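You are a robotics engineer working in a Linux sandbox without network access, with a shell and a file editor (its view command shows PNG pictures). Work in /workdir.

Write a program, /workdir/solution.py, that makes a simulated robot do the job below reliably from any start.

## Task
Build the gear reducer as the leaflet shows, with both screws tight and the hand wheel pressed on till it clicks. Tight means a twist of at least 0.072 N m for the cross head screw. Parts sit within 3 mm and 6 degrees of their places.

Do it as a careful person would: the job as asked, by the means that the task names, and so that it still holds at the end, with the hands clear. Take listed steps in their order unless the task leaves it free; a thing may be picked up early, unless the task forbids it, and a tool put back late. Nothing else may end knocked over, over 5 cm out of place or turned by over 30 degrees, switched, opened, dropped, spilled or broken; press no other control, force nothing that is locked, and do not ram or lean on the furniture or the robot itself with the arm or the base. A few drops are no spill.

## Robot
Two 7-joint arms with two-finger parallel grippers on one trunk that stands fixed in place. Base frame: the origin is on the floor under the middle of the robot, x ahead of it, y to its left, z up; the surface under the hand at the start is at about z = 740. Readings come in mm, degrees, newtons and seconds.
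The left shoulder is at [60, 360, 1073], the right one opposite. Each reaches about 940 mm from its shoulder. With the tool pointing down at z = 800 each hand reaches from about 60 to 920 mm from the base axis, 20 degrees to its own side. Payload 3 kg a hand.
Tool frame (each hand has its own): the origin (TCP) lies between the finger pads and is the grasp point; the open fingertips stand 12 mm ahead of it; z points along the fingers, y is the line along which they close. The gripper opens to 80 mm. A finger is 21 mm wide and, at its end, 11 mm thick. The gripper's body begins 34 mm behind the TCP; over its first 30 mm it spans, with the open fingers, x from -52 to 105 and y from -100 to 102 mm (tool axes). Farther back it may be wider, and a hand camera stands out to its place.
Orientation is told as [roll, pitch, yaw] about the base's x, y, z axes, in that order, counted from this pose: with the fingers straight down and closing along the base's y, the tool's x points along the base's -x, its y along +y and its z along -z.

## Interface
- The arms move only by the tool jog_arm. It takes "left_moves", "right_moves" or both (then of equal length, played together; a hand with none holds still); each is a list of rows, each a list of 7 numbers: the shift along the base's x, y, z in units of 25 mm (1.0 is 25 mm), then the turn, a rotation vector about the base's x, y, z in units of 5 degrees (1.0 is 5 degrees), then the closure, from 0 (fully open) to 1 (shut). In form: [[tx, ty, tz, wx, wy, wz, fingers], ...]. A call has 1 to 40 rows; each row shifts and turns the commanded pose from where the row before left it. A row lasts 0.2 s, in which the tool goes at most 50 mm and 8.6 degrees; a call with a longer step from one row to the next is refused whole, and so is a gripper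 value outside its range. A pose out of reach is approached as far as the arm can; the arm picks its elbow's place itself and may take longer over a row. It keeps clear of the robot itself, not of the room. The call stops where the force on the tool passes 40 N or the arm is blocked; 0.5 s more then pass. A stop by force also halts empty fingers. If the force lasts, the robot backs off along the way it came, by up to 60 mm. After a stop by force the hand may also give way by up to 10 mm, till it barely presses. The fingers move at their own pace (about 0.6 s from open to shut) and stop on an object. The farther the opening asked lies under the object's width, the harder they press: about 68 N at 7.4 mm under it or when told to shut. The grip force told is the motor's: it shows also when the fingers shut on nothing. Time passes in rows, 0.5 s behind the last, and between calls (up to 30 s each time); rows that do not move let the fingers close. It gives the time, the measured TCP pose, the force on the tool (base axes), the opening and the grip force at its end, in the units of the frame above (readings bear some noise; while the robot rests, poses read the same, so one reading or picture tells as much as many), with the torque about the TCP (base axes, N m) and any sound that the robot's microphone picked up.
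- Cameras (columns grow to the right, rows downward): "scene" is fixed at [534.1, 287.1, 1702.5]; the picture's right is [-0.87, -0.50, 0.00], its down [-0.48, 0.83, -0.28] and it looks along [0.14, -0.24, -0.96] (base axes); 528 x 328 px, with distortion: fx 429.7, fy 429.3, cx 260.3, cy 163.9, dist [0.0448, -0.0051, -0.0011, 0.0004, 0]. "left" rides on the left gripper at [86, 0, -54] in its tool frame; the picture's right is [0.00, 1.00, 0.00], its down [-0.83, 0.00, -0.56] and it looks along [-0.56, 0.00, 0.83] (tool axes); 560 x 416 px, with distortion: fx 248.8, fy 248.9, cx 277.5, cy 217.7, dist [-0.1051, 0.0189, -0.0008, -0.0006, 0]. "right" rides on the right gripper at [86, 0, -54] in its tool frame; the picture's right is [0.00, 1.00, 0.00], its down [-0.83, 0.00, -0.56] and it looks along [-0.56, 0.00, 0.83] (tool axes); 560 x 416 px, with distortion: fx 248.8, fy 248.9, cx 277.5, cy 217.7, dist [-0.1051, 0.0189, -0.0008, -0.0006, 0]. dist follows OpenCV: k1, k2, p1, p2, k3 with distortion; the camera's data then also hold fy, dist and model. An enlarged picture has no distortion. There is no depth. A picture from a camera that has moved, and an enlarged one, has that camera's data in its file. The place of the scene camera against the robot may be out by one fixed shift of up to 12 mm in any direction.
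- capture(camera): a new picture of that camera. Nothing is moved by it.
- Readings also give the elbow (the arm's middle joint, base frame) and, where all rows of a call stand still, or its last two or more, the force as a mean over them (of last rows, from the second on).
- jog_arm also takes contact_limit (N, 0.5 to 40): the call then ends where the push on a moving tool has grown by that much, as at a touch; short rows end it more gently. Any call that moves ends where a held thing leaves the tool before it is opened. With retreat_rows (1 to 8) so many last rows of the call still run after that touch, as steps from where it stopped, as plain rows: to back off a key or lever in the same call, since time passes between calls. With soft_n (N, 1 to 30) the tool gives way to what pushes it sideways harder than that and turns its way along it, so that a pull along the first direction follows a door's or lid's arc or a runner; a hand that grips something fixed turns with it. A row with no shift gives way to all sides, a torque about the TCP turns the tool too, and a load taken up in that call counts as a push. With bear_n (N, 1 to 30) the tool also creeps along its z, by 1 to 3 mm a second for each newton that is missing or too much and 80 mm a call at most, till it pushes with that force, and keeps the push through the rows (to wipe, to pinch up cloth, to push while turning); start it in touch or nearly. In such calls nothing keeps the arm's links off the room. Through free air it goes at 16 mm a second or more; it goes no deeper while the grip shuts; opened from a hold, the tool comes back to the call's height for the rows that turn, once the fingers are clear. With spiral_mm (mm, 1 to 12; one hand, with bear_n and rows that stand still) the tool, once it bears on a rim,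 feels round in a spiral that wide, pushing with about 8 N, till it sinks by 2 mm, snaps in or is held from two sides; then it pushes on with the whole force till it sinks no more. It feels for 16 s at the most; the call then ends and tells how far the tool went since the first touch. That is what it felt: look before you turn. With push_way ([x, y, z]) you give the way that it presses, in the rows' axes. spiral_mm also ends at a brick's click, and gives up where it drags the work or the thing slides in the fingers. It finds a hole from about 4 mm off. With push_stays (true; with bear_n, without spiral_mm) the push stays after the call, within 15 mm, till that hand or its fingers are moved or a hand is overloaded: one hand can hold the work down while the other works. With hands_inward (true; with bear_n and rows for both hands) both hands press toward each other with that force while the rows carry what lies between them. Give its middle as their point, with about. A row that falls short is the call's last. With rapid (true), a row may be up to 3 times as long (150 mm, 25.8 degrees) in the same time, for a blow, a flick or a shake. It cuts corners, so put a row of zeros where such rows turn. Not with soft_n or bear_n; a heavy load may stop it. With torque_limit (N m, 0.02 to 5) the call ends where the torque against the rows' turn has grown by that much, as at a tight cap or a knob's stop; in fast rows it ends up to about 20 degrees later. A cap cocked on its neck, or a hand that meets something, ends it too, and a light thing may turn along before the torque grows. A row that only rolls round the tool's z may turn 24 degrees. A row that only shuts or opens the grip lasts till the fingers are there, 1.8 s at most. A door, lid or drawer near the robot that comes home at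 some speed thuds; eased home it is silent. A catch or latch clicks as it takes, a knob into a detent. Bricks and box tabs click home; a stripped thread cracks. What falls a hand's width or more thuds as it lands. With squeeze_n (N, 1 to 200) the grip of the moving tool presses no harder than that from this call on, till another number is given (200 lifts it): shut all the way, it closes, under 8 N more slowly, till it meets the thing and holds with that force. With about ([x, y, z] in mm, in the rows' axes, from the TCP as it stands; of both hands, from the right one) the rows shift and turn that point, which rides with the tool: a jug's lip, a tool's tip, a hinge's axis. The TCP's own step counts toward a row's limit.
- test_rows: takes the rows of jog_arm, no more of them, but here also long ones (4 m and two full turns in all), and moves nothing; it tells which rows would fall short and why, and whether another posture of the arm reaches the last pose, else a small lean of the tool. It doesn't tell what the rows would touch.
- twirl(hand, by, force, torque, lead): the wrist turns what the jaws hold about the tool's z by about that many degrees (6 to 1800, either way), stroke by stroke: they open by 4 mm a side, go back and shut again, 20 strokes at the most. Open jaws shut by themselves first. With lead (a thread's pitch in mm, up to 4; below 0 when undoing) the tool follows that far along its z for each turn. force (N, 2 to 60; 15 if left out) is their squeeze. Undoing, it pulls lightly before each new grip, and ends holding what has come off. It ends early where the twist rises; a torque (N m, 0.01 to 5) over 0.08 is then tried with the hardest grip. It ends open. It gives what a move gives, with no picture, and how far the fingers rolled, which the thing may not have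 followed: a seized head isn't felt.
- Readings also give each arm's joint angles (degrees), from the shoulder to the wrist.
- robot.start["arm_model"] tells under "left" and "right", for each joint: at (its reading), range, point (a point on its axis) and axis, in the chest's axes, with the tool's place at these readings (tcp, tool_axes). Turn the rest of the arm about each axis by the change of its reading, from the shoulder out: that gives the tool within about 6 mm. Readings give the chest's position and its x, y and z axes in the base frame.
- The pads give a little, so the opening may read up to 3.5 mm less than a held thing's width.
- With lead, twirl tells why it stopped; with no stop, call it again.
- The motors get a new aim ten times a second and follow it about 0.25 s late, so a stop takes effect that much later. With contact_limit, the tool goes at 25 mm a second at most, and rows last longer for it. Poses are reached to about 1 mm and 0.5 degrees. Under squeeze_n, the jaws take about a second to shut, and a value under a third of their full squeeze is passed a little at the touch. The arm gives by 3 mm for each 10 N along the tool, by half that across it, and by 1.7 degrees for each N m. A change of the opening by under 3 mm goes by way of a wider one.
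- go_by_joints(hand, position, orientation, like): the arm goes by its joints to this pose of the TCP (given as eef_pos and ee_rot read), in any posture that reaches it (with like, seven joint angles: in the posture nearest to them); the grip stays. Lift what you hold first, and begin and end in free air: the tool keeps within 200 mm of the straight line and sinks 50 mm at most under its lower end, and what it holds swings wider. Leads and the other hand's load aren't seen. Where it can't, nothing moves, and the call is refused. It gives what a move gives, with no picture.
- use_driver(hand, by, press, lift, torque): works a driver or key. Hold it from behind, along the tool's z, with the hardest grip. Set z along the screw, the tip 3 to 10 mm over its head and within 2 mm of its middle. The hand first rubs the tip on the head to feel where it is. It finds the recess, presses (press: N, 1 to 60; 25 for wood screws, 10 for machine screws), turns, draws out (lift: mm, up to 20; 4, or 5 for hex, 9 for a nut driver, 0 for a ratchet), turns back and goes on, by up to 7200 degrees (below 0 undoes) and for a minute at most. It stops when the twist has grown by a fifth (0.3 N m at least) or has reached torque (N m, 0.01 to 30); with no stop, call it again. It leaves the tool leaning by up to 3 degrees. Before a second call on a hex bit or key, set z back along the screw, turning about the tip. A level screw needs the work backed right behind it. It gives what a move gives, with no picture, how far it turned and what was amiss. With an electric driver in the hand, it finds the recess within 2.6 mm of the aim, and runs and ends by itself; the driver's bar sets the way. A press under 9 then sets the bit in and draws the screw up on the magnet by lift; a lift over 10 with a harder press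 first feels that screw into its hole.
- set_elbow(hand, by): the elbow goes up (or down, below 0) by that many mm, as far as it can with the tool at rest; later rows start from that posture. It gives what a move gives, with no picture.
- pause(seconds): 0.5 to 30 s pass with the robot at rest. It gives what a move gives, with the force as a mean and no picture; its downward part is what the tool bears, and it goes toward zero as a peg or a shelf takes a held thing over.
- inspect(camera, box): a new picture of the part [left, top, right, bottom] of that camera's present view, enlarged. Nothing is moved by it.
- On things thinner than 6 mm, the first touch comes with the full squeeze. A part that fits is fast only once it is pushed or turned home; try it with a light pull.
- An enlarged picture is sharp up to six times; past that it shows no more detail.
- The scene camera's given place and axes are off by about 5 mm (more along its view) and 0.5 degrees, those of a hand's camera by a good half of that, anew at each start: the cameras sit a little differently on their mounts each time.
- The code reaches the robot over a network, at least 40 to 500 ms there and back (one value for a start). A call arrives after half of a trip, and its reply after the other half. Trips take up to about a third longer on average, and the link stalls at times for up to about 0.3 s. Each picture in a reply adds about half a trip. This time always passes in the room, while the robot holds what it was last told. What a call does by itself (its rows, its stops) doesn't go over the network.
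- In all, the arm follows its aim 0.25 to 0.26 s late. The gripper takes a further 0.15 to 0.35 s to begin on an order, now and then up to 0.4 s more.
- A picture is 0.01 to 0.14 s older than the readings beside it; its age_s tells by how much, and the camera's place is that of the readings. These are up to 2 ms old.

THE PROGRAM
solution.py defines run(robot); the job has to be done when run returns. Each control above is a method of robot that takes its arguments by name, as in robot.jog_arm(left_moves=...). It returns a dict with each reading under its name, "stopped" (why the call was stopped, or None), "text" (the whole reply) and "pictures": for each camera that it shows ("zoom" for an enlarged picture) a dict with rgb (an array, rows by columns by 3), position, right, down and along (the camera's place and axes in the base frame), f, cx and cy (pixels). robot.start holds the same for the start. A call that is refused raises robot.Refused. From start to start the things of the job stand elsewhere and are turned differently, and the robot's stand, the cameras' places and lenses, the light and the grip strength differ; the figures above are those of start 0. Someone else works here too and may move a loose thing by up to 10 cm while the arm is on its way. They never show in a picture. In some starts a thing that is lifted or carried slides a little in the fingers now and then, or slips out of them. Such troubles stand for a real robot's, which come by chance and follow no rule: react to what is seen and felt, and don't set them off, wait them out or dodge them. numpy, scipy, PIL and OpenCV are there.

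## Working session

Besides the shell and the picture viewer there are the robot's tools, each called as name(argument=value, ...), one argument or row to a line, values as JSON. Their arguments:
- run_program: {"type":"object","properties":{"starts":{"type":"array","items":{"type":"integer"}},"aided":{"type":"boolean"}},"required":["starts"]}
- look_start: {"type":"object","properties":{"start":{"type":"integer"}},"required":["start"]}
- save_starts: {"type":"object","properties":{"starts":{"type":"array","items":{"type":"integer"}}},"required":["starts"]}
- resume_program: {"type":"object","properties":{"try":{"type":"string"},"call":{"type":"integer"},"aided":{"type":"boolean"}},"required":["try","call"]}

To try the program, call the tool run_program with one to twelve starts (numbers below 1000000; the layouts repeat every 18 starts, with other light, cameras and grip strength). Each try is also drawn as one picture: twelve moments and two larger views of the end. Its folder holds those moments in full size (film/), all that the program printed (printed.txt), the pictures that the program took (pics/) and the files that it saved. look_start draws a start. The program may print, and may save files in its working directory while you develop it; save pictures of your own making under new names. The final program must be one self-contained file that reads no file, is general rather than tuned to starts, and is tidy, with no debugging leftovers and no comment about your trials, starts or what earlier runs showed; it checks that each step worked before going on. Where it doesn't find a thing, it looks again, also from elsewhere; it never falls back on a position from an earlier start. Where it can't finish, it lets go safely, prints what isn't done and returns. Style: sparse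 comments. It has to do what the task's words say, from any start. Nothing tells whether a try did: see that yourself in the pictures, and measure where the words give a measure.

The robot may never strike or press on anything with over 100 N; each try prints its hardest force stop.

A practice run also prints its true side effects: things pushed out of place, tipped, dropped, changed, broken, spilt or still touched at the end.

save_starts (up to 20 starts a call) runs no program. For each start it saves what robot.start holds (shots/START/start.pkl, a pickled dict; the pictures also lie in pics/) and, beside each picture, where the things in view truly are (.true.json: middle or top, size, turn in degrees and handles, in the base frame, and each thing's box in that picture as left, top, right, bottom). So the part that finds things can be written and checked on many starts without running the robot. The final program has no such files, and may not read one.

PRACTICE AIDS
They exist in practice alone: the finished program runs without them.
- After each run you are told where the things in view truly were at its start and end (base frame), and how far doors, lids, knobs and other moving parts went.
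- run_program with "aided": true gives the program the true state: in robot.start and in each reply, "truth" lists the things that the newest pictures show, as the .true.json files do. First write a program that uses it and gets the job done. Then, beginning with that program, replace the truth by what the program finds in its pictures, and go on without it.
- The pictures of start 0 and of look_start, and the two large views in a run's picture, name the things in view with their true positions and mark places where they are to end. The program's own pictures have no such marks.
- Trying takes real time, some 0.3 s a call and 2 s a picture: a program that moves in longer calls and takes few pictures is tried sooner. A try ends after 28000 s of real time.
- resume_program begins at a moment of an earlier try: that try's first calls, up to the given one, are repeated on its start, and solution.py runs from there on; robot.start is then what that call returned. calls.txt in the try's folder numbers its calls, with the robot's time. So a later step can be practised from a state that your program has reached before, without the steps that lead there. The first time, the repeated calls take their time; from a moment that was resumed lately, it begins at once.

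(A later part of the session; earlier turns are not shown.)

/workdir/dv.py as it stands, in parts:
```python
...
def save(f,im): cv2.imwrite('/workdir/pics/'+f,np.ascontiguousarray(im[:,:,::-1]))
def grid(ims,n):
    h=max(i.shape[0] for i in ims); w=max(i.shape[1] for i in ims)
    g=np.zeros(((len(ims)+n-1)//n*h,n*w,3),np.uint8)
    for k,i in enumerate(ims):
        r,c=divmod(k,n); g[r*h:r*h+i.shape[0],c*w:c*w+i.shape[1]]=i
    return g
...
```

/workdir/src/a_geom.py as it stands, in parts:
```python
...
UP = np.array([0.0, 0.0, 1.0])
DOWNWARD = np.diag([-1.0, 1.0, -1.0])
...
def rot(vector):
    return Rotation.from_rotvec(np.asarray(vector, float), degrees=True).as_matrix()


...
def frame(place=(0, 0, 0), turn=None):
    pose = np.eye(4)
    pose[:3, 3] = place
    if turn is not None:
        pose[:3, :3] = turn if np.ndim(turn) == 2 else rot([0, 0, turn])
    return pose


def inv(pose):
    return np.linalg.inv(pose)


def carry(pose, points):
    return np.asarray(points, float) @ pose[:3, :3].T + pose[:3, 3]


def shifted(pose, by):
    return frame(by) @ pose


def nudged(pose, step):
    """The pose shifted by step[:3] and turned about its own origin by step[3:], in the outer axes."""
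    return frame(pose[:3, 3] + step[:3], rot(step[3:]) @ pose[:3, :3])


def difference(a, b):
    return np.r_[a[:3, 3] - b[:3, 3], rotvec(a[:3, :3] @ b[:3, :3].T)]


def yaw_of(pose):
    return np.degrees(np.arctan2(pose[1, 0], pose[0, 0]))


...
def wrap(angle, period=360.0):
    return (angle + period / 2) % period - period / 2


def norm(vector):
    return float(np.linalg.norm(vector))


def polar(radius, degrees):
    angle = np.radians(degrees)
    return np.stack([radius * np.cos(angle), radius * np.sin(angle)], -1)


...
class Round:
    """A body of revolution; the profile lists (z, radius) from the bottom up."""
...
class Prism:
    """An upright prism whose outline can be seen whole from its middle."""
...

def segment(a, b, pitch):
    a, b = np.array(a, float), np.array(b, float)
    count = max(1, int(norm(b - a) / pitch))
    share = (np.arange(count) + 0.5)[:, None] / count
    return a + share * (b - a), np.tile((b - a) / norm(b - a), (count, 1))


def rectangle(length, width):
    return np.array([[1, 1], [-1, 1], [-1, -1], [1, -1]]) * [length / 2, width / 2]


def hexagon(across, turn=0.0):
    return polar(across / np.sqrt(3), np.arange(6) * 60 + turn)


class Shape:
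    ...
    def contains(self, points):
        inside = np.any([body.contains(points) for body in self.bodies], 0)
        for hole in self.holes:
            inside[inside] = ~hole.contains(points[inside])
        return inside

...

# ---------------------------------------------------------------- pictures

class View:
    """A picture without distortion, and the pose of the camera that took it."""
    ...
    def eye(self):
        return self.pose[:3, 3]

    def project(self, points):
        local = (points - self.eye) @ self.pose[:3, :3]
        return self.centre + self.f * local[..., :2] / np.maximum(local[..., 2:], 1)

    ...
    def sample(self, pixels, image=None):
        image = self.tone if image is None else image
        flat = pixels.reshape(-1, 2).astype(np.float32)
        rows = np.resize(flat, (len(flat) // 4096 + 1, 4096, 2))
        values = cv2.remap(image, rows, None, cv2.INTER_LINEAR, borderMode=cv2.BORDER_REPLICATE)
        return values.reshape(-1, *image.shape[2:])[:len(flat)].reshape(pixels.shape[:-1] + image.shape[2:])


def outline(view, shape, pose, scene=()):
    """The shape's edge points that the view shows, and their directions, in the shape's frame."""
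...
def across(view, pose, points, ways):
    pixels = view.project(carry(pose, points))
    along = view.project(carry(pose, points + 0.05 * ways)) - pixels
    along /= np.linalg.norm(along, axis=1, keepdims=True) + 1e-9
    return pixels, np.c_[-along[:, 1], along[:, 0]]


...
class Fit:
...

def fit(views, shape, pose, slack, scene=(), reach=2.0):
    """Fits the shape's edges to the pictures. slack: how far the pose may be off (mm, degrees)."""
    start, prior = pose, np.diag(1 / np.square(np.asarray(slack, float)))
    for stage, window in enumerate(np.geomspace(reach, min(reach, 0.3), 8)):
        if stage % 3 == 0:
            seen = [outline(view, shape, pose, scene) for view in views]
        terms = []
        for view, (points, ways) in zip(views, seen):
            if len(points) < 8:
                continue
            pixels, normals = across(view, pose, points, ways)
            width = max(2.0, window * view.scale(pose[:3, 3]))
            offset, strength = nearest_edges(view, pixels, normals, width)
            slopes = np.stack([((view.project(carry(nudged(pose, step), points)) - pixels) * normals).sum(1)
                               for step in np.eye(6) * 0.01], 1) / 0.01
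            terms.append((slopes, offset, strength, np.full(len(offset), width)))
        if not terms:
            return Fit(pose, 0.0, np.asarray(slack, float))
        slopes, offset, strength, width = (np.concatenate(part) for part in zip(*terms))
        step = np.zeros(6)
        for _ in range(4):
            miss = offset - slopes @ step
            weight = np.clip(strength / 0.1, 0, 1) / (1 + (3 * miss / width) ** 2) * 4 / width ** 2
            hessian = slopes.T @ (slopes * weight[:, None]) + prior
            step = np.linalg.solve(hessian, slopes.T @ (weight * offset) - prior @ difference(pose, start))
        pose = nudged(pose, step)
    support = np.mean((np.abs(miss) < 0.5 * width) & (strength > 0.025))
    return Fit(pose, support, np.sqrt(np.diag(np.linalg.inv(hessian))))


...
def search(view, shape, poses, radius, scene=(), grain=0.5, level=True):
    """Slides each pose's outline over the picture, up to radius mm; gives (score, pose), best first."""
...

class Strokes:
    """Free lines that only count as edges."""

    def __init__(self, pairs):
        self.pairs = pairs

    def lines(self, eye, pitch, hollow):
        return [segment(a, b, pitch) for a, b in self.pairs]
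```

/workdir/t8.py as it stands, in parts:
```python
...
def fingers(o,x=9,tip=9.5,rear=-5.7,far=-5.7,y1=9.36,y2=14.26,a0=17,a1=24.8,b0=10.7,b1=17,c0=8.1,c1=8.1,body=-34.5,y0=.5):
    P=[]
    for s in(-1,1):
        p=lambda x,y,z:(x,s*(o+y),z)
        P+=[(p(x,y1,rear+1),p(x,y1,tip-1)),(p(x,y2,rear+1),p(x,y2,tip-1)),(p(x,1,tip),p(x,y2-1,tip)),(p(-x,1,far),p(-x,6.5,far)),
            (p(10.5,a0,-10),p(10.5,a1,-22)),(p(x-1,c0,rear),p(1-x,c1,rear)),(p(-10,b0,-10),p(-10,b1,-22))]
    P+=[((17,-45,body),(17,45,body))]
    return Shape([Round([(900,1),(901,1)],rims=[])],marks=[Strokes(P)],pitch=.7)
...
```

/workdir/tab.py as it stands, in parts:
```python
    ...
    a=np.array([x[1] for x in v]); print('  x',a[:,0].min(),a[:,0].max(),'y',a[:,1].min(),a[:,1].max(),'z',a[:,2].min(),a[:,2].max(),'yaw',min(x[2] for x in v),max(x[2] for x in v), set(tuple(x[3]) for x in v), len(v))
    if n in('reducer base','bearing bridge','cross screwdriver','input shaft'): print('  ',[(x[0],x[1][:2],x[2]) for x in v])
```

```bash
cd /workdir; python3 - <<'E'
s=open('src/a_geom.py').read()
# move Strokes next to the other shapes, add a pivot to fit
i=s.index("\n\nclass Strokes:"); strokes=s[i:]; s=s[:i]
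s=s.replace("\n\ndef segment(",strokes+"\n\ndef segment(",1)
s=s.replace('''def fit(views, shape, pose, slack, scene=(), reach=2.0):
    """Fits the shape's edges to the pictures. slack: how far the pose may be off (mm, degrees)."""
    start, prior = pose, np.diag(1 / np.square(np.asarray(slack, float)))''','''def fit(views, shape, pose, slack, scene=(), reach=2.0, pivot=(0, 0, 0), expect=None):
    """Fits the shape's edges to the pictures; slack tells how far the pivot may be off (mm, degrees)."""
    back = frame(-np.asarray(pivot, float))
    start, pose = (pose if expect is None else expect) @ frame(pivot), pose @ frame(pivot)
    prior = np.diag(1 / np.square(np.asarray(slack, float)))''')
s=s.replace("seen = [outline(view, shape, pose, scene) for view in views]","seen = [outline(view, shape, pose @ back, scene) for view in views]")
s=s.replace("""                continue
            pixels, normals = across(view, pose, points, ways)
            width""","""                continue
            points = points - pivot
            pixels, normals = across(view, pose, points, ways)
            width""")
s=s.replace("return Fit(pose, 0.0,","return Fit(pose @ back, 0.0,").replace("return Fit(pose, support,","return Fit(pose @ back, support,")
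s=s.replace("""        inside = np.any([body.contains(points) for body in self.bodies], 0)
""","""        inside = np.zeros(points.shape[:-1], bool)
        for body in self.bodies:
            inside |= body.contains(points)
""")
open('src/a_geom.py','w').write(s)
E
cat > src/b_parts.py <<'E'


# ---------------------------------------------------------------- the kit

PLATE, POST_TOP, FLANGE_TOP = 13.6, 59.0, 21.3
AXLES = (-46.3, -6.0, 34.3)
POSTS = (-80.0, 80.0)
HOLDER_SLOTS = (-86.0, -43.0, 0.0, 43.0, 86.0)


def teeth(count, phase):
    """Outline of an involute gear of module 2."""
    radii = np.array([count - 2.5, count - 0.7, count + 0.7, count + 2.0])
    roll = np.arccos(np.minimum(1, count * np.cos(np.radians(20)) / radii))
    half = np.degrees((np.pi / 2 - 0.05) / count + 0.0149 - np.tan(roll) + roll)
    return np.concatenate([polar(np.r_[radii, radii[::-1]], np.r_[-half, half[::-1]] + (k + phase) * 360 / count)
                           for k in range(count)])


def bore(radius, chamfer, low, high, at=(0, 0)):
    return Round([(low, radius + chamfer), (low + chamfer, radius), (high - chamfer, radius),
                  (high, radius + chamfer)], at)


def flat(outline, z, at=(0, 0)):
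    return Prism(outline, z, z, at, levels=[z], uprights=False)


def gear_shape(wheels, height):
    bodies = [Prism(teeth(count, phase), low, high, uprights=False) for count, phase, low, high in wheels]
    bodies.append(Round([(bodies[-1].high, 9.5), (height - 0.4, 9.5), (height, 9.1)], rims=[0, 2]))
    return Shape(bodies, [Prism(hexagon(10.8, 30), 0, height, uprights=False)], pitch=0.8)


def shaft_shape(length):
    return Shape([Round([(0, 3), (1, 4), (12, 4)], rims=[0, 1]), Prism(hexagon(10, 30), 12, 49),
                  Round([(49, 4), (length - 1, 4), (length, 3)], rims=[1, 2])], pitch=0.6)


class Kind:
    """A sort of part: it stands on its origin, and the pads take it at grip_z, that far ahead of the TCP."""

    def __init__(self, name, shape, width=0.0, grip_z=0.0, ahead=0.0, period=0.0, flats=None):
        self.name, self.shape, self.width, self.period = name, shape, width, period
        self.grip, self.ahead, self.flats = np.array([0.0, 0.0, grip_z]), ahead, flats
        points = np.concatenate([shape.edges(np.array(eye))[0] for eye in ([900, 0, 0], [0, 900, 0])])
        self.cloud = points[np.unique(np.rint(points / 2.5), axis=0, return_index=True)[1]]
        self.height, self.radius = points[:, 2].max(), np.hypot(*points[:, :2].T).max()
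        self.middle = np.array([0.0, 0.0, self.height / 2])
        self.size = np.hypot(2 * self.radius, self.height)


BASE = Kind("base", Shape(
    [Prism(rectangle(192, 60), 0, PLATE, levels=[PLATE], uprights=False),
     *[Round([(PLATE, 7), (POST_TOP - 0.4, 7), (POST_TOP, 6.6)], (x, 0), rims=[2]) for x in POSTS]],
    [*[bore(6.95, 0.8, -1, PLATE, (x, 0)) for x in AXLES], *[bore(2.4, 0.6, 45, POST_TOP, (x, 0)) for x in POSTS]],
    [flat(rectangle(30.6, 7.5), PLATE, (AXLES[0], -22.7))], pitch=1.5), period=360)
HOLDER = Kind("holder", Shape([Prism(rectangle(210, 50), 0, 16)], pitch=2.0), period=360)
REST = Kind("bridge rest", Shape([Prism(rectangle(134, 40), 0, 14)], pitch=2.0), period=180)
BUSH = Kind("bush", Shape(
    [Round([(0, 6.3), (0.6, 6.9), (9, 6.9), (9, 9.6), (9.4, 10), (16.3, 10), (16.7, 9.6)], rims=[0, 1, 4, 5, 6])],
    [bore(4.25, 0.8, 0, 16.7)], pitch=0.5), 20, 13.0, 9.0)
INPUT_SHAFT = Kind("input shaft", shaft_shape(78), 10, 44.0, 4.0, 60, range(30, 360, 60))
SHORT_SHAFT = Kind("short shaft", shaft_shape(60), 10, 42.0, 3.0, 60, range(30, 360, 60))
SPACER = Kind("spacer", Shape(
    [Round([(0, 9.1), (0.4, 9.5), (13.1, 9.5), (13.5, 9.1)])], [bore(6.2, 0.8, 0, 13.5)], pitch=0.5), 19, 9.0, 7.0)
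DOUBLE_GEAR = Kind("double gear", gear_shape([(26, 0.5, 0, 10), (14, 0, 10, 24)], 35), 19, 30.5, 7.5, 180)
PINION = Kind("pinion", gear_shape([(14, 0, 0, 10)], 35), 19, 29.5, 6.0, 180)
OUTPUT_GEAR = Kind("output gear", gear_shape([(26, 0.5, 0, 10)], 21.75), 19, 17.0, 7.0, 180)
BRIDGE = Kind("bridge", Shape(
    [Prism(rectangle(179.5, 25.6), 0, 8)],
    [*[bore(4.3, 1.2, 0, 8, (x, 0)) for x in AXLES], *[bore(2.75, 1.2, 0, 8, (x, 0)) for x in POSTS]],
    [flat(rectangle(31, 5.5), 8, (AXLES[0], -9.8))]), 26, 4.0, 6.0, 360, (0, 180))
SCREW = Kind("screw", Shape(
    [Round([(0, 2), (0.5, 2.5), (12, 2.5), (12, 4.5), (15.15, 4.5), (16, 3.65)], rims=[0, 3, 4, 5])],
    [Round([(13, 0.1), (16, 2.9)], rims=[1])], pitch=0.3), 9, 14.0, 9.5)
WHEEL = Kind("hand wheel", Shape(
    [Round([(0, 14.8), (16.2, 14.8), (18, 13.1)])], [bore(4, 0.8, 0, 14)], pitch=0.6), 30, 10.0, 5.0)


class Part:
    """One thing on the table. Once it is built in, its pose is counted from the part it rides on."""

    def __init__(self, kind, pose=None):
        self.kind, self.local, self.host = kind, pose, None

    @property
    def pose(self):
        return self.local if self.host is None else self.host.pose @ self.local

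    @pose.setter
    def pose(self, pose):
        self.local = pose if self.host is None else inv(self.host.pose) @ pose

    @property
    def middle(self):
        return carry(self.pose, self.kind.middle)


# ---------------------------------------------------------------- the hand

MOUNT = frame([86, 0, -54], np.array([[0, 1, 0], [-0.827, 0, -0.5622], [-0.5622, 0, 0.827]]).T)


def finger_edges(opening):
    """The edges of fingers and palm that the hand's own camera sees, in the tool frame."""
    strokes = [((8.6, 9.4, -4.9), (8.6, 9.4, 8.7)), ((8.6, 14.3, -4.9), (8.6, 14.3, 8.7)),
               ((8.6, 1, 9.66), (8.6, 13.3, 9.66)), ((-9.3, 1, -5.2), (-9.3, 6.5, -5.2)),
               ((7.6, 8, -5.9), (-8.3, 8, -5.9)), ((10.15, 17.4, -10.35), (10.15, 25.2, -22.35)),
               ((-10.35, 11, -10.35), (-10.35, 17.3, -22.35))]
    both = [(np.array(pair) + [0, opening / 2, 0]) * [1, side, 1] for pair in strokes for side in (-1, 1)]
    return Shape([], marks=[Strokes([*both, ((16.65, -45, -35.1), (16.65, 45, -35.1))])], pitch=0.7)


def hand_boxes(opening):
    """Rows of (low, high) corners in the tool frame: the two fingers first, then the rest of the hand."""
    finger = np.array([[[-10.5, 0, -6], [10.5, 14.5, 8.5]], [[-6.5, 0, 8.5], [6.5, 14.5, 12]],
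                       [[-10.5, 8, -15], [10.5, 21, -6]], [[-10.5, 12, -35], [10.5, 27, -15]]]) + [0, opening / 2, 0]
    rest = [[[-18, -102, -70], [18, 102, -34]], [[-32, -104, -110], [32, 104, -70]],
            [[-53, -22, -90], [-20, 22, -44]], [[76, -16, -90], [116, 16, -46]]]
    return np.concatenate([finger, np.sort(finger * [1, -1, 1], axis=1), rest])


class Hand:
    """The hand as something that hides things from a camera."""

    def __init__(self, opening):
        self.boxes = hand_boxes(opening)[:9]

    def contains(self, points):
        return np.any([((points > low) & (points < high)).all(-1) for low, high in self.boxes], 0)


CORNERS = np.array([[i, j, k] for i in (0, 1) for j in (0, 1) for k in (0, 1)])


def clearance(tool, boxes, cloud):
    """The least distance from the boxes of a hand at that pose to the points."""
    local = carry(inv(tool), cloud)
    local = local[(np.abs(local) < 130).all(1)][:, None]
    outside = np.maximum(boxes[:, 0] - local, local - boxes[:, 1])
    gaps = np.linalg.norm(np.maximum(outside, 0), axis=2) + np.minimum(outside.max(2), 0)
    return gaps.min(initial=50.0)


def lowest(tool, boxes):
    return carry(tool, boxes[:, CORNERS, [0, 1, 2]].reshape(-1, 3))[:, 2].min()
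E
cat > src/c_arm.py <<'E'


class Trouble(Exception):
    """A step did not go as it should."""


def tool_turn(yaw, pitch=0.0, roll=0.0):
    return Rotation.from_euler("xyz", [roll, pitch, yaw], degrees=True).as_matrix() @ DOWNWARD


def split_turn(pose):
    """A tool's orientation as a heading, and a lean (rotation vector) that follows it."""
    lean = np.cross(-UP, pose[:3, 2])
    lean *= np.degrees(np.arctan2(norm(lean), -pose[2, 2])) / max(norm(lean), 1e-9)
    return yaw_of(rot(-lean) @ pose[:3, :3] @ DOWNWARD), lean


class Arm:
    def __init__(self, robot, name):
        self.robot, self.name, self.side = robot, name, 1 if name == "left" else -1
        self.shoulder = np.array([60.0, 360.0 * self.side, 1073.0])
        self.reply = robot.start
        self.pose, self.samples = self.measured(), 1
        self.closure = 0.0
        self.mount = MOUNT
        self.heard = ""

    def reading(self, what):
        return np.array(self.reply[f"{self.name}_{what}"], float)

    def measured(self):
        roll, pitch, yaw = self.reading("ee_rot")
        return frame(self.reading("eef_pos"), tool_turn(yaw, pitch, roll))

    @property
    def opening(self):
        return float(self.reading("opening"))

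    def bearing(self, pose):
        return np.degrees(np.arctan2(*(pose[:3, 3] - self.shoulder)[1::-1]))

    def twist(self, pose):
        """About what the last joint would read at that pose."""
        return wrap(self.side * (split_turn(pose)[0] - self.bearing(pose)) + 45) - 45

    def spare_reach(self, pose):
        axis = pose[:3, 2]
        wrist = pose[:3, 3] - 207 * axis - self.shoulder
        along = wrist @ axis
        return 719 - np.hypot(norm(wrist - along * axis) - 88, along)

    def reaches(self, pose, spare=5.0):
        return self.spare_reach(pose) > spare and -195 < self.twist(pose) < 100

    def take_reply(self, reply, goal=None):
        """Readings are noisy, so the told pose is kept and drawn slowly toward them while they agree."""
        self.reply = reply
        self.heard += str(reply.get("sound", ""))
        measured = self.measured()
        if goal is not None and not reply["stopped"]:
            off = difference(measured, goal)
            load = norm(self.reading("force"))
            if norm(off[:3]) < 4 + 0.35 * load and norm(off[3:]) < 1.5 + 0.1 * load:
                if load < 2 and norm(difference(goal, self.pose)) > 3:
                    self.samples = min(self.samples + 1, 8)
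                    goal = nudged(goal, off / self.samples)
                self.pose = goal
                return True
        self.pose, self.samples = measured, 1
        return False

    def follow(self, poses, **options):
        """Runs through the poses, one a row; tells whether the last was reached."""
        for first in range(0, len(poses), 40):
            chain = [self.pose, *poses[first:first + 40]]
            rows = [[*map(float, difference(b, a) / [25, 25, 25, 5, 5, 5]), float(self.closure)]
                    for a, b in zip(chain, chain[1:])]
            if not self.take_reply(self.robot.jog_arm(**{f"{self.name}_moves": rows}, **options), chain[-1]):
                return False
        return True

    def line(self, start, goal, pace=35.0, ease=True):
        """Poses along a straight line; the wrist turns the way that its range allows."""
        (yaw_a, lean_a), (_, lean_b) = split_turn(start), split_turn(goal)
        swing = self.side * (self.twist(goal) - self.twist(start)) + self.bearing(goal) - self.bearing(start)
        shift = goal[:3, 3] - start[:3, 3]
        rows = max(norm(shift) / pace, (abs(swing) + norm(lean_b - lean_a)) / min(7.5, pace / 2))
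        speed = np.ones(max(1, int(np.ceil(rows))))
        if ease and rows > 0.6:
            speed = np.r_[0.4, speed, 0.4]
        return [frame(start[:3, 3] + s * shift, rot(lean_a + s * (lean_b - lean_a)) @ tool_turn(yaw_a + s * swing))
                for s in np.cumsum(speed) / speed.sum()]

    def move(self, *goals, pace=35.0, **options):
        poses = [self.pose]
        for goal in goals:
            poses += self.line(poses[-1], goal, pace, ease="contact_limit" not in options)
        return self.follow(poses[1:], **options)

    def go(self, *goals, pace=35.0):
        if not self.move(*goals, pace=pace):
            raise Trouble(f"the {self.name} hand did not get where it was sent")

    def rest(self, rows=3):
        self.follow([self.pose] * rows)
        return self.reading("force")

    def open_to(self, width):
        self.closure = float(np.clip(1 - width / 80, 0, 1))
        self.follow([self.pose] * 3)

    def shut(self, force):
        self.closure = 1.0
        self.follow([self.pose] * 6, squeeze_n=force)

    def look(self, point=None, size=None, pose=None):
        """A picture of this hand's camera; enlarged so that size mm round the point fill it."""
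        camera = (self.pose if pose is None else pose) @ self.mount
        if point is None:
            return View(self.robot.capture(camera=self.name)["pictures"][self.name], camera)
        lens = self.robot.start["pictures"][self.name]
        x, y, depth = carry(inv(camera), point)
        squared = (x * x + y * y) / depth ** 2
        scale = lens["f"] / depth * (1 + lens["dist"][0] * squared + lens["dist"][1] * squared ** 2)
        full = np.array(lens["rgb"].shape[1::-1])
        half = np.clip(size * scale / full[1], 1 / 6.5, 1) * full / 2
        middle = np.clip([lens["cx"] + scale * x, lens["cy"] + scale * y], half, full - half)
        box = [int(v) for v in np.rint(np.r_[middle - half, middle + half])]
        return View(self.robot.inspect(camera=self.name, box=box)["pictures"]["zoom"], camera)

    def calibrate(self):
        """Finds how the camera sits on the hand from a picture of the fingers."""
        view = self.look([0, 0, -8], 75, np.eye(4))
        edges = finger_edges(self.opening)
        guesses = [frame(self.mount[:3, 2] * depth) for depth in range(-18, 19, 3)]
        found = fit([view], edges, search(view, edges, guesses, 8, level=False)[0][1], [5, 5, 5, 0.4, 0.4, 0.4])
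        if found.support > 0.75:
            self.mount = inv(found.pose) @ self.mount
        return found.support > 0.75
E
cat > t9.py <<'E'
from dv import *
from a_geom import *
ims=[]
for s in range(18):
    d=pickle.load(open(f'shots/{s}/start.pkl','rb')); v=View(d['pictures']['scene' if s not in(7,8) else 'right'])
    X,Y=np.meshgrid(np.arange(1150,500,-3.),np.arange(600,-520,-3.),indexing='ij')
    im=v.sample(v.project(np.stack([X,Y,0*X+740],-1)),v.rgb).copy()
    for x in(900,950,1000): cv2.line(im,(0,int((1150-x)/3)),(400,int((1150-x)/3)),(255,0,0) if x!=950 else (255,255,0),1)
    cv2.putText(im,str(s),(3,15),0,.5,(0,255,255)); ims.append(im)
save('s.png',grid(ims,5))
E
python3 t9.py
```

```text
(no output)
```

View /workdir/pics/s.png

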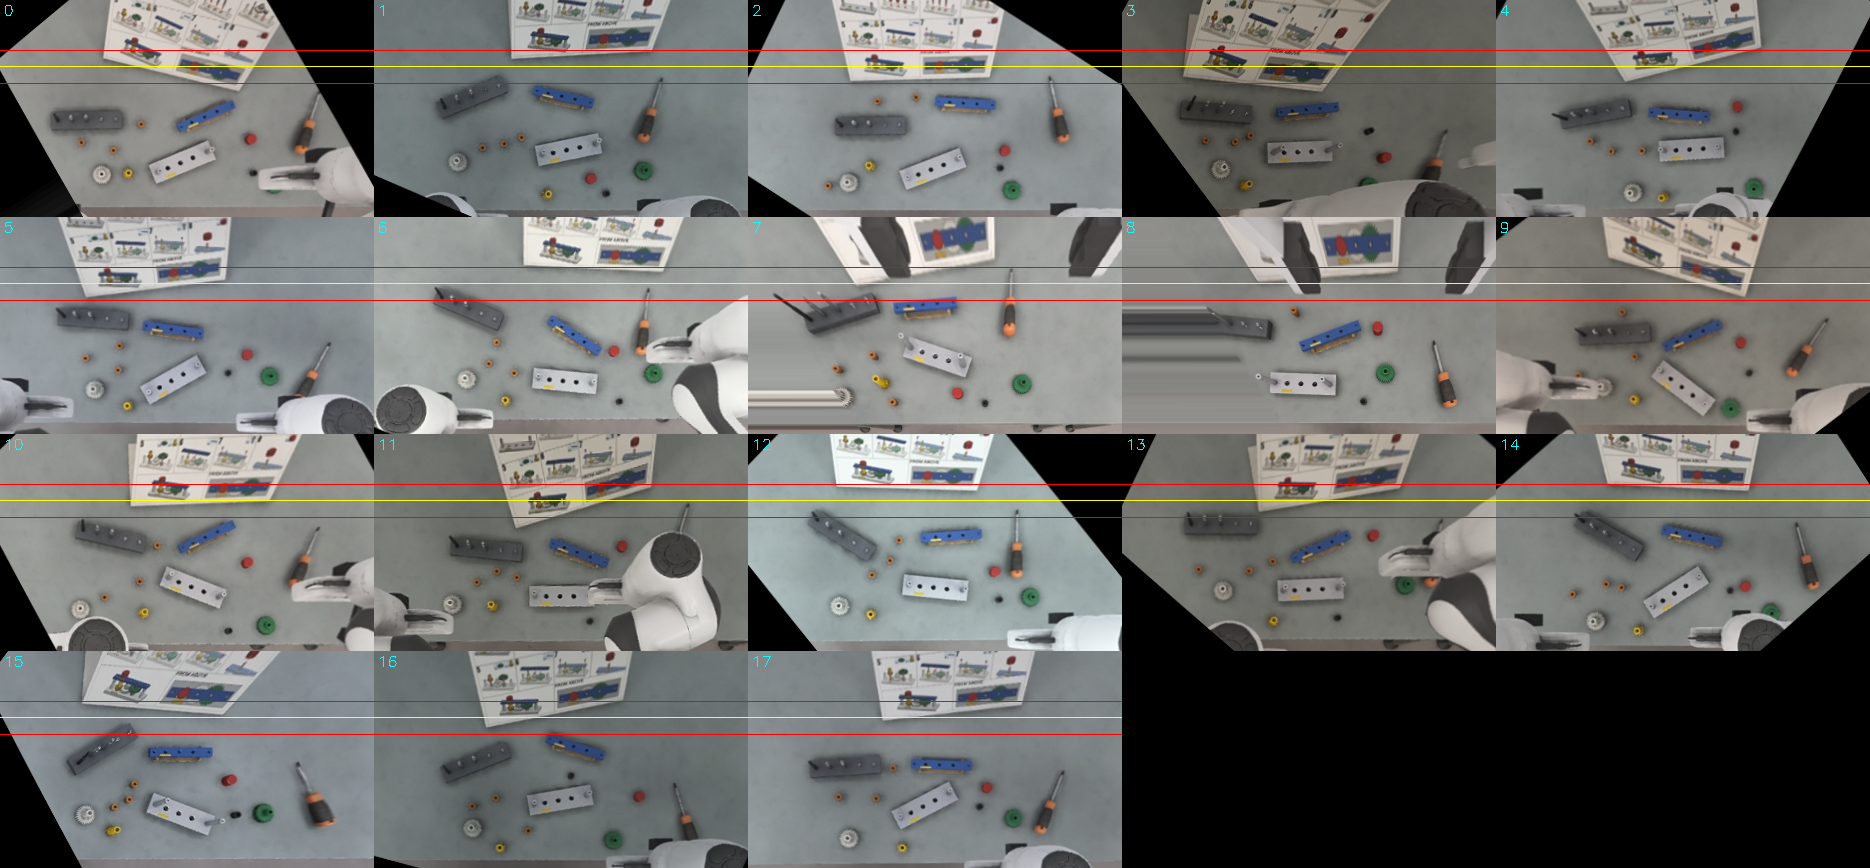

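```bash
cd /workdir; cat > src/d_cell.py <<'E'


# ---------------------------------------------------------------- the work place

def raised(pose, height):
    return shifted(pose, height * UP)


def held_box(kind, hold):
    points = carry(inv(hold), kind.cloud)
    return np.array([[points.min(0), points.max(0)]])


class Cell:
    """What is known of the table, and how the hands get about on it."""

    def __init__(self, robot):
        self.robot = robot
        self.arms = [Arm(robot, "left"), Arm(robot, "right")]
        self.parts = []
        self.table = TABLE
        self.base = None

    def every(self, kind):
        return [part for part in self.parts if part.kind is kind]

    def others(self, point, radius, without=()):
        return [part for part in self.parts if part not in without and part.local is not None
                and norm((part.middle - point)[:2]) < radius + part.kind.radius]

    def cloud(self, point, radius, without=()):
        clouds = [carry(part.pose, part.kind.cloud) for part in self.others(point, radius, without)]
        cloud = np.concatenate([np.zeros((0, 3)), *clouds])
        return cloud[np.hypot(*(cloud - point)[:, :2].T) < radius]

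    def scene(self, arm, point, without=()):
        near = [(part.kind.shape, part.pose) for part in self.others(point, 60, without)]
        return [(Hand(arm.opening), arm.pose), *near]

    def park(self, arm):
        goal = frame([430, 450 * arm.side, 960], tool_turn(0))
        if norm(difference(goal, arm.pose)[:3]) > 20:
            self.fly(arm, goal)

    def travel(self, arm, goal, load=None, without=()):
        self.park(self.arms[self.arms[0] is arm])
        self.fly(arm, goal, load, without)

    def fly(self, arm, goal, load=None, without=()):
        """Up, across at the lowest height that clears everything, and down."""
        boxes = hand_boxes(max(arm.opening, 80 * (1 - arm.closure)))
        boxes = boxes if load is None else np.concatenate([boxes, load])
        start = arm.pose
        cloud = self.cloud((start[:3, 3] + goal[:3, 3]) / 2, norm(difference(goal, start)[:2]) / 2 + 130, without)
        far = norm(difference(goal, start)[:2]) > 25 or norm(difference(goal, start)[3:]) > 20
        for height in min(start[2, 3], goal[2, 3]) + np.arange(0, 200, 12):
            ends = [raised(pose, max(0, height - pose[2, 3])) for pose in (start, goal)]
            path = arm.line(*ends, pace=12, ease=False)
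            if all(clearance(pose, boxes, cloud) > 12 and lowest(pose, boxes) > self.table + 42 * far for pose in path):
                break
        stops = [start, *ends, goal]
        arm.go(*[b for a, b in zip(stops, stops[1:]) if norm(difference(a, b)) > 0.01])

    def pose_cost(self, arm, tool, opening, cloud, target):
        """How awkward a pose of the hand is: for reach, for room round the hand and for the camera's view."""
        if not (arm.reaches(tool) and arm.reaches(raised(tool, 70))):
            return np.inf
        boxes = hand_boxes(opening)
        gap = clearance(tool, boxes, cloud)
        if gap < 1.5 or lowest(tool, boxes) < self.table + 0.9:
            return np.inf
        eye = carry(raised(tool, 20), MOUNT[:3, 3])
        way = (eye - target) / norm(eye - target)
        along = (cloud - target) @ way
        sight = np.linalg.norm(cloud - target - along[:, None] * way, axis=1)[along > 14].min(initial=15.0)
        return (20 / min(gap, 15) + (15 - sight) / 4 + max(0, 20 - arm.spare_reach(tool)) / 5
                + max(0, abs(arm.twist(tool) + 45) - 100) / 30)

    def holds(self, part):
        """Ways to hold the part, as (tool pose in the part's frame, how far the tool leans from its axis)."""
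        kind = part.kind
        for pitch in (0, 8, -8, 16, -16, 24, 32, 40):
            for spin in kind.flats or range(0, 360, 10):
                turn = tool_turn(spin, pitch)
                yield frame(kind.grip - kind.ahead * turn[:, 2], turn), spin, pitch

    def plan(self, part, seat, turns, arms=None):
        """The best (arm, hold, turn about the seat's axis) for taking the part to the seat."""
        kind = part.kind
        here, there = (self.cloud(pose[:3, 3], 130, [part]) for pose in (part.pose, seat))
        best, fits = (np.inf,), {}
        for arm in arms or self.arms:
            known = {}
            for hold, spin, pitch in self.holds(part):
                if pitch not in fits:
                    fits[pitch] = clearance(hold, hand_boxes(kind.width + 3), kind.cloud) > 0.5
                if not fits[pitch]:
                    continue
                tool = part.pose @ hold
                cost = abs(pitch) / 3 + abs(arm.twist(tool) - arm.twist(arm.pose)) / 200
                if cost < best[0]:
                    cost += self.pose_cost(arm, tool, kind.width + 14, here, part.middle)
                for turn in turns if cost < best[0] else ():
                    key = (round(spin + turn) % 360, pitch)
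                    goal = seat @ frame(turn=turn) @ hold
                    if key not in known:
                        known[key] = self.pose_cost(arm, goal, kind.width + 6, there, carry(seat, kind.middle))
                    total = cost + known[key] + abs(arm.twist(goal) - arm.twist(tool)) / 200
                    if total < best[0]:
                        best = (total, arm, hold, turn)
        if len(best) == 1:
            raise Trouble(f"there is no way to take the {kind.name} to its place")
        return best[1:]

    def locate(self, arm, part, radius=10.0, view=None, turns=None):
        """Looks at a part that stands about where it is believed to, and corrects its pose."""
        kind = part.kind
        view = view or arm.look(part.middle, min(kind.size, 150) + radius)
        scene = self.scene(arm, part.middle, [part])
        if turns is None:
            turns = [0] if kind.period in (0, 360) else np.arange(0, kind.period, 3.0 if kind.period > 60 else 6.0)
        score, pose = search(view, kind.shape, [part.pose @ frame(turn=turn) for turn in turns], radius, scene)[0]
        found = fit([view], kind.shape, pose, [5, 5, 0.3, 0.2, 0.2, 4], scene, 1.5, kind.middle)
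        note("locate", kind.name, score, found.support, difference(found.pose, part.pose), view=view, items=[(kind.shape, found.pose)], scene=scene)
        if found.support > 0.5:
            part.pose = found.pose
        return found.support > 0.5

    def in_hand(self, arm, part, hold):
        """Looks how the part sits in the fingers; gives the hold as it truly is, or None."""
        kind = part.kind
        pose = inv(hold)
        view = arm.look(carry(pose, kind.middle), min(kind.size, 110) + 8, np.eye(4))
        scene = [(Hand(arm.opening), np.eye(4))]
        score, guess = search(view, kind.shape, [pose], 6, scene, level=False)[0]
        found = fit([view], kind.shape, guess, [1.5, 0.3, 1.5, 1, 3, 3], scene, 1.5, kind.grip, expect=pose)
        note("in hand", kind.name, score, found.support, difference(found.pose @ frame(kind.grip), pose @ frame(kind.grip)), found.spread, view=view, items=[(kind.shape, found.pose)], scene=scene)
        return inv(found.pose) if found.support > 0.5 else None

    def pick(self, part, seat, turns):
        kind = part.kind
        arm, hold, turn = self.plan(part, seat, turns)
        arm.closure = 1 - (kind.width + 14) / 80
        self.travel(arm, raised(part.pose @ hold, 45))
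        if not self.locate(arm, part):
            raise Trouble(f"the {kind.name} is not where it was")
        arm, hold, turn = self.plan(part, seat, turns, [arm])
        tool = part.pose @ hold
        note("pick", kind.name, arm.name, turn, split_turn(tool), arm.spare_reach(tool))
        self.travel(arm, raised(tool, 45))
        arm.go(raised(tool, 16), pace=20)
        if not arm.move(tool, pace=5, contact_limit=6):
            raise Trouble(f"the hand met something on its way to the {kind.name}")
        arm.shut(40)
        note("gripped", arm.opening, arm.reading("grasp_force"), arm.reading("force"))
        arm.go(raised(arm.pose, 22), pace=10)
        return arm, hold, turn
E
cat > dev.py <<'E'


# ---- dev hooks
import pickle, time, os
np.set_printoptions(precision=2, suppress=True, linewidth=200)
NOTES = []
CLOCK = [0.0]
def note(*args, view=None, items=(), scene=()):
    txt = " ".join(f"{a:.2f}" if isinstance(a, (float, np.floating)) else str(a) for a in args)
    tag = ""
    if view is not None:
        tag = f"n{len(NOTES):03d}"
        NOTES.append(dict(txt=txt, rgb=view.rgb, f=view.f, centre=view.centre, pose=view.pose, poses=[p for _, p in items]))
        im = view.rgb.copy()
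        for shape, pose in items:
            p, _ = outline(view, shape, pose, scene)
            for u, v in view.project(carry(pose, p)):
                cv2.circle(im, (int(round(u * 16)), int(round(v * 16))), 9, (255, 0, 255), -1, cv2.LINE_AA, 4)
        cv2.putText(im, txt[:60], (3, 405), 0, 0.45, (255, 255, 0), 1)
        cv2.imwrite(f"{tag}.jpg", im[:, :, ::-1])
    print(f"[{CLOCK[0]:.0f}s #{CALLS[0]}] {tag} {txt}")
CALLS = [0]
TRUTH = {}
class Spy:
    def __init__(self, robot):
        self._r = robot; self.start = robot.start; self.Refused = robot.Refused
    def __getattr__(self, name):
        f = getattr(self._r, name)
        def call(**k):
            r = f(**k); CALLS[0] += 1
            CLOCK[0] = r.get("time", CLOCK[0])
            if "truth" in r: TRUTH["now"] = r["truth"]
            if name not in ("inspect", "capture"):
                extra = [l for l in r["text"].split("\n") if not l.startswith(("time", "left_", "right_", "chest", "left joints", "right joints"))]
                if extra: print(f"   <{name} #{CALLS[0]}>", " | ".join(extra)[:400])
            return r
        return call
def truth(name):
    return [(t["centre"], t["yaw"], t["tilt"]) for t in TRUTH.get("now", []) if t["name"] == name]
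def dump():
    pickle.dump(NOTES, open("notes.pkl", "wb"))
NAMES = {"reducer base": BASE, "flanged bush": BUSH, "input shaft": INPUT_SHAFT, "short shaft": SHORT_SHAFT, "pinion gear": PINION,
         "double gear": DOUBLE_GEAR, "gear spacer": SPACER, "output gear": OUTPUT_GEAR, "bearing bridge": BRIDGE, "hand wheel": WHEEL}
def from_truth(cell):
    for t in cell.robot.start["truth"]:
        if t["name"] in NAMES:
            cell.parts.append(Part(NAMES[t["name"]], frame([*t["centre"][:2], t["foot_top_z"][0]], t["yaw"])))
    cell.base = cell.every(BASE)[0]
    h = cell.every(INPUT_SHAFT)[0].pose @ frame([86, 0, -4])
    cell.parts += [Part(HOLDER, h), Part(REST, cell.every(BRIDGE)[0].pose @ frame([0, 0, -14]))]
    cell.parts += [Part(SCREW, h @ frame([x, 0, 9])) for x in (43, 86)]
E
cat > exp.py <<'E'

def lower(arm, goal, pace=2.0, limit=4):
    ok = arm.move(goal, pace=pace, contact_limit=limit)
    f = arm.rest()
    note("lower", ok, "off", difference(arm.measured(), goal), "force", f, arm.reading("torque"))
    return ok

def put(cell, part, local, turns, entry, short=0.0):
    base = cell.base
    arm, hold, turn = cell.pick(part, base.pose @ local, turns)
    local = local @ frame(turn=turn)
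    part.local = None
    cell.travel(arm, raised(base.pose @ local @ hold, entry + 12), held_box(part.kind, hold))
    hold = cell.in_hand(arm, part, hold)
    target = (base.pose @ local)[:3, 3]
    view = arm.look(target + 10 * UP, 100)
    scene = [(Hand(arm.opening), arm.pose), (part.kind.shape, arm.pose @ inv(hold)), *[(p.kind.shape, p.pose) for p in cell.parts if p.host]]
    s, pose = search(view, BASE.shape, [base.pose], 6, scene)[0]
    f = fit([view], BASE.shape, pose, [3, 3, 1, 0.3, 0.3, 1], scene, 1.5)
    note("base", s, f.support, difference(f.pose, base.pose), f.spread, view=view, items=[(BASE.shape, f.pose)], scene=scene)
    base.pose = f.pose
    goal = base.pose @ local @ hold
    arm.go(raised(goal, entry + 2), pace=8)
    lower(arm, raised(goal, short))
    arm.open_to(part.kind.width + 6)
    arm.go(raised(arm.pose, 45), pace=15)
    part.host, part.local = base, local
    cell.locate(arm, part, 4)
    note("seat", difference(part.local, local))

def run(robot):
    cell = Cell(Spy(robot)); from_truth(cell)
    try:
        for arm in cell.arms:
            arm.open_to(48); note("calib", arm.calibrate(), difference(arm.mount, MOUNT))
        arm = cell.arms[0]
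        cell.travel(arm, frame(cell.base.middle + [-40, 0, 120], tool_turn(0)))
        cell.locate(arm, cell.base)
        for x, part in zip(AXLES, cell.every(BUSH)):
            put(cell, part, frame([x, 0, PLATE - 9]), range(0, 360, 10), 9)
        for x, part in zip(AXLES[::-1], cell.every(SHORT_SHAFT) + cell.every(INPUT_SHAFT)):
            put(cell, part, frame([x, 0, FLANGE_TOP - 12]), range(0, 360, 10), 12)
    finally:
        dump()
E
cat > build.sh <<'E'
#!/bin/bash
cd /workdir; cat src/[a-y]_*.py dev.py ${1:-exp.py} > solution.py; python3 -m py_compile solution.py
E
chmod +x build.sh; ./build.sh
```

```text
(no output)
```

run_program(
  starts=[1],
  aided=true,
)

```text
start 1: the program ran to its end; ended at 225 s after 103 calls; force stops 0; side effects: none; picture: runs/008_start1/film.png
truly, at the start (base frame, mm): reducer base middle [708.0, 22.0, 769.0], turned -78.0 degrees; flanged bush middle [724.0, 213.0, 748.0], turned -91.0 degrees; input shaft middle [830.0, 387.0, 783.0], turned -68.0 degrees; flanged bush middle [743.0, 161.0, 748.0], turned -81.0 degrees; short shaft middle [846.0, 347.0, 774.0], turned -68.0 degrees; flanged bush middle [713.0, 277.0, 748.0], turned -104.0 degrees; short shaft middle [863.0, 307.0, 774.0], turned -68.0 degrees; pinion gear middle [574.0, 84.0, 757.0], turned -119.0 degrees; double gear middle [671.0, 350.0, 757.0], turned -95.0 degrees; gear spacer middle [578.0, -92.0, 747.0], turned -67.0 degrees; output gear middle [646.0, -205.0, 751.0], turned -117.0 degrees; bearing bridge middle [862.0, 38.0, 758.0], turned -103.0 degrees; hand wheel middle [622.0, -45.0, 749.0], turned -75.0 degrees
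truly, at the end (base frame, mm): reducer base middle [708.0, 22.0, 769.0], turned -78.0 degrees; flanged bush middle [698.0, 67.0, 754.0], turned -131.0 degrees; input shaft middle [698.0, 68.0, 789.0], turned -76.0 degrees; flanged bush middle [706.0, 28.0, 754.0], turned -108.0 degrees; short shaft middle [715.0, -12.0, 780.0], turned -100.0 degrees; flanged bush middle [715.0, -12.0, 754.0], turned -134.0 degrees; short shaft middle [706.0, 28.0, 780.0], turned -89.0 degrees; pinion gear middle [574.0, 84.0, 757.0], turned -119.0 degrees; double gear middle [671.0, 350.0, 757.0], turned -95.0 degrees; gear spacer middle [578.0, -92.0, 747.0], turned -67.0 degrees; output gear middle [646.0, -205.0, 751.0], turned -117.0 degrees; bearing bridge middle [862.0, 38.0, 758.0], turned -103.0 degrees; hand wheel middle [622.0, -45.0, 749.0], turned -75.0 degrees; bridge rest middle [862.0, 38.0, 747.0], turned -103.0 degrees; shaft holder middle [862.0, 308.0, 748.0], turned -68.0 degrees; cross screwdriver middle [829.0, -228.0, 755.0], turned -18.0 degrees
4  0.02]
[122s #55]  seat [0. 0. 0. 0. 0. 0.]
[127s #57] n013 locate short shaft 0.46 0.87 [-0.42 -0.19 -0.04 -0.   -0.01 -0.55]
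[127s #57]  pick short shaft left 340 (np.float64(-38.546537264885735), array([-0.  , -0.01,  0.  ])) 17.12
[137s #61]  gripped 8.90 42.2 [0.4 1.3 0.6]
[144s #64] n014 in hand short shaft 0.31 0.67 [-0.94  0.05 -0.26 -0.27  0.19 -1.37] [0.25 0.02 0.16 0.05 0.2  0.54]
[144s #65] n015 base 0.77 0.97 [-0.77  0.44 -0.29 -0.31  0.03 -0.13] [0.09 0.29 0.15 0.15 0.25 0.05]
   <jog_arm #67> stopped in row 7 (left hand): the force on the tool changed by as much as was asked; the commanded pose now lies on the row's line, as far along as the tool got
[152s #68]  lower False off [ 0.39  0.09  2.18  0.28 -0.24  0.09] force [-0.4  0.8 -0.1] [ 0.   -0.01  0.  ]
[156s #71] n016 locate short shaft 0.44 0.70 [ 0.17 -0.09  0.77  0.01  0.47 55.94]
[156s #71]  seat [ 0.13  0.15  0.77 -0.27  0.08 55.94]
[161s #73] n017 locate short shaft 0.43 0.86 [-0.31  1.34  0.31  0.14  0.08 -0.19]
[161s #73]  pick short shaft left 350 (np.float64(-38.19346213545377), array([-4.81, -6.21,  0.  ])) 20.04
[171s #77]  gripped 9.10 44.6 [ 0.2 -0.1  0.1]
[177s #80] n018 in hand short shaft 0.29 0.68 [-1.    0.02 -0.54  0.26  0.04 -1.21] [0.25 0.02 0.15 0.08 0.25 0.42]
[177s #81] n019 base 0.63 0.82 [ 1.55  0.87  1.22  0.12 -0.21  0.04] [0.04 0.07 0.07 0.04 0.06 0.03]
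[185s #84]  lower True off [-1.08 -0.01  0.93 -0.17  0.12  0.1 ] force [ 0.1  0.2 -0.1] [-0.01 -0.02 -0.01]
[189s #87] n020 locate short shaft 0.47 0.78 [ 0.15 -0.87  0.57  0.03 -0.18 58.83]
[189s #87]  seat [ 0.88 -0.03  0.57  0.31  0.21 58.83]
[196s #89] n021 locate input shaft 0.57 0.76 [ 1.68 -1.34 -0.37  0.15  0.16  0.98]
[196s #89]  pick input shaft left 0 (np.float64(-37.01862567470464), array([ 0.15,  0.16, -0.  ])) 30.21
[206s #93]  gripped 8.80 41.8 [0.6 0.  0.8]
[213s #96] n022 in hand input shaft 0.47 0.75 [-1.15 -0.01  0.57 -0.67  0.43 -0.13] [0.29 0.02 0.21 0.05 0.26 0.72]
[213s #97] n023 base 0.65 0.80 [ 0.8  -0.05  0.17 -0.15  0.06 -0.1 ] [0.04 0.05 0.13 0.06 0.06 0.03]
   <jog_arm #99> stopped in row 4 (left hand): the force on the tool changed by as much as was asked; the commanded pose now lies on the row's line, as far along as the tool got
[220s #100]  lower False off [-1.23 -1.33  8.89  0.17  0.29  0.01] force [-0.1  0.  -1. ] [ 0.02  0.01 -0.02]
[224s #103] n024 locate input shaft 0.57 0.88 [-0.69 -1.69 -0.89 -0.11 -0.24  2.33]
[224s #103]  seat [ 1.52 -1.01 -0.9   0.22 -0.15  2.33]
```

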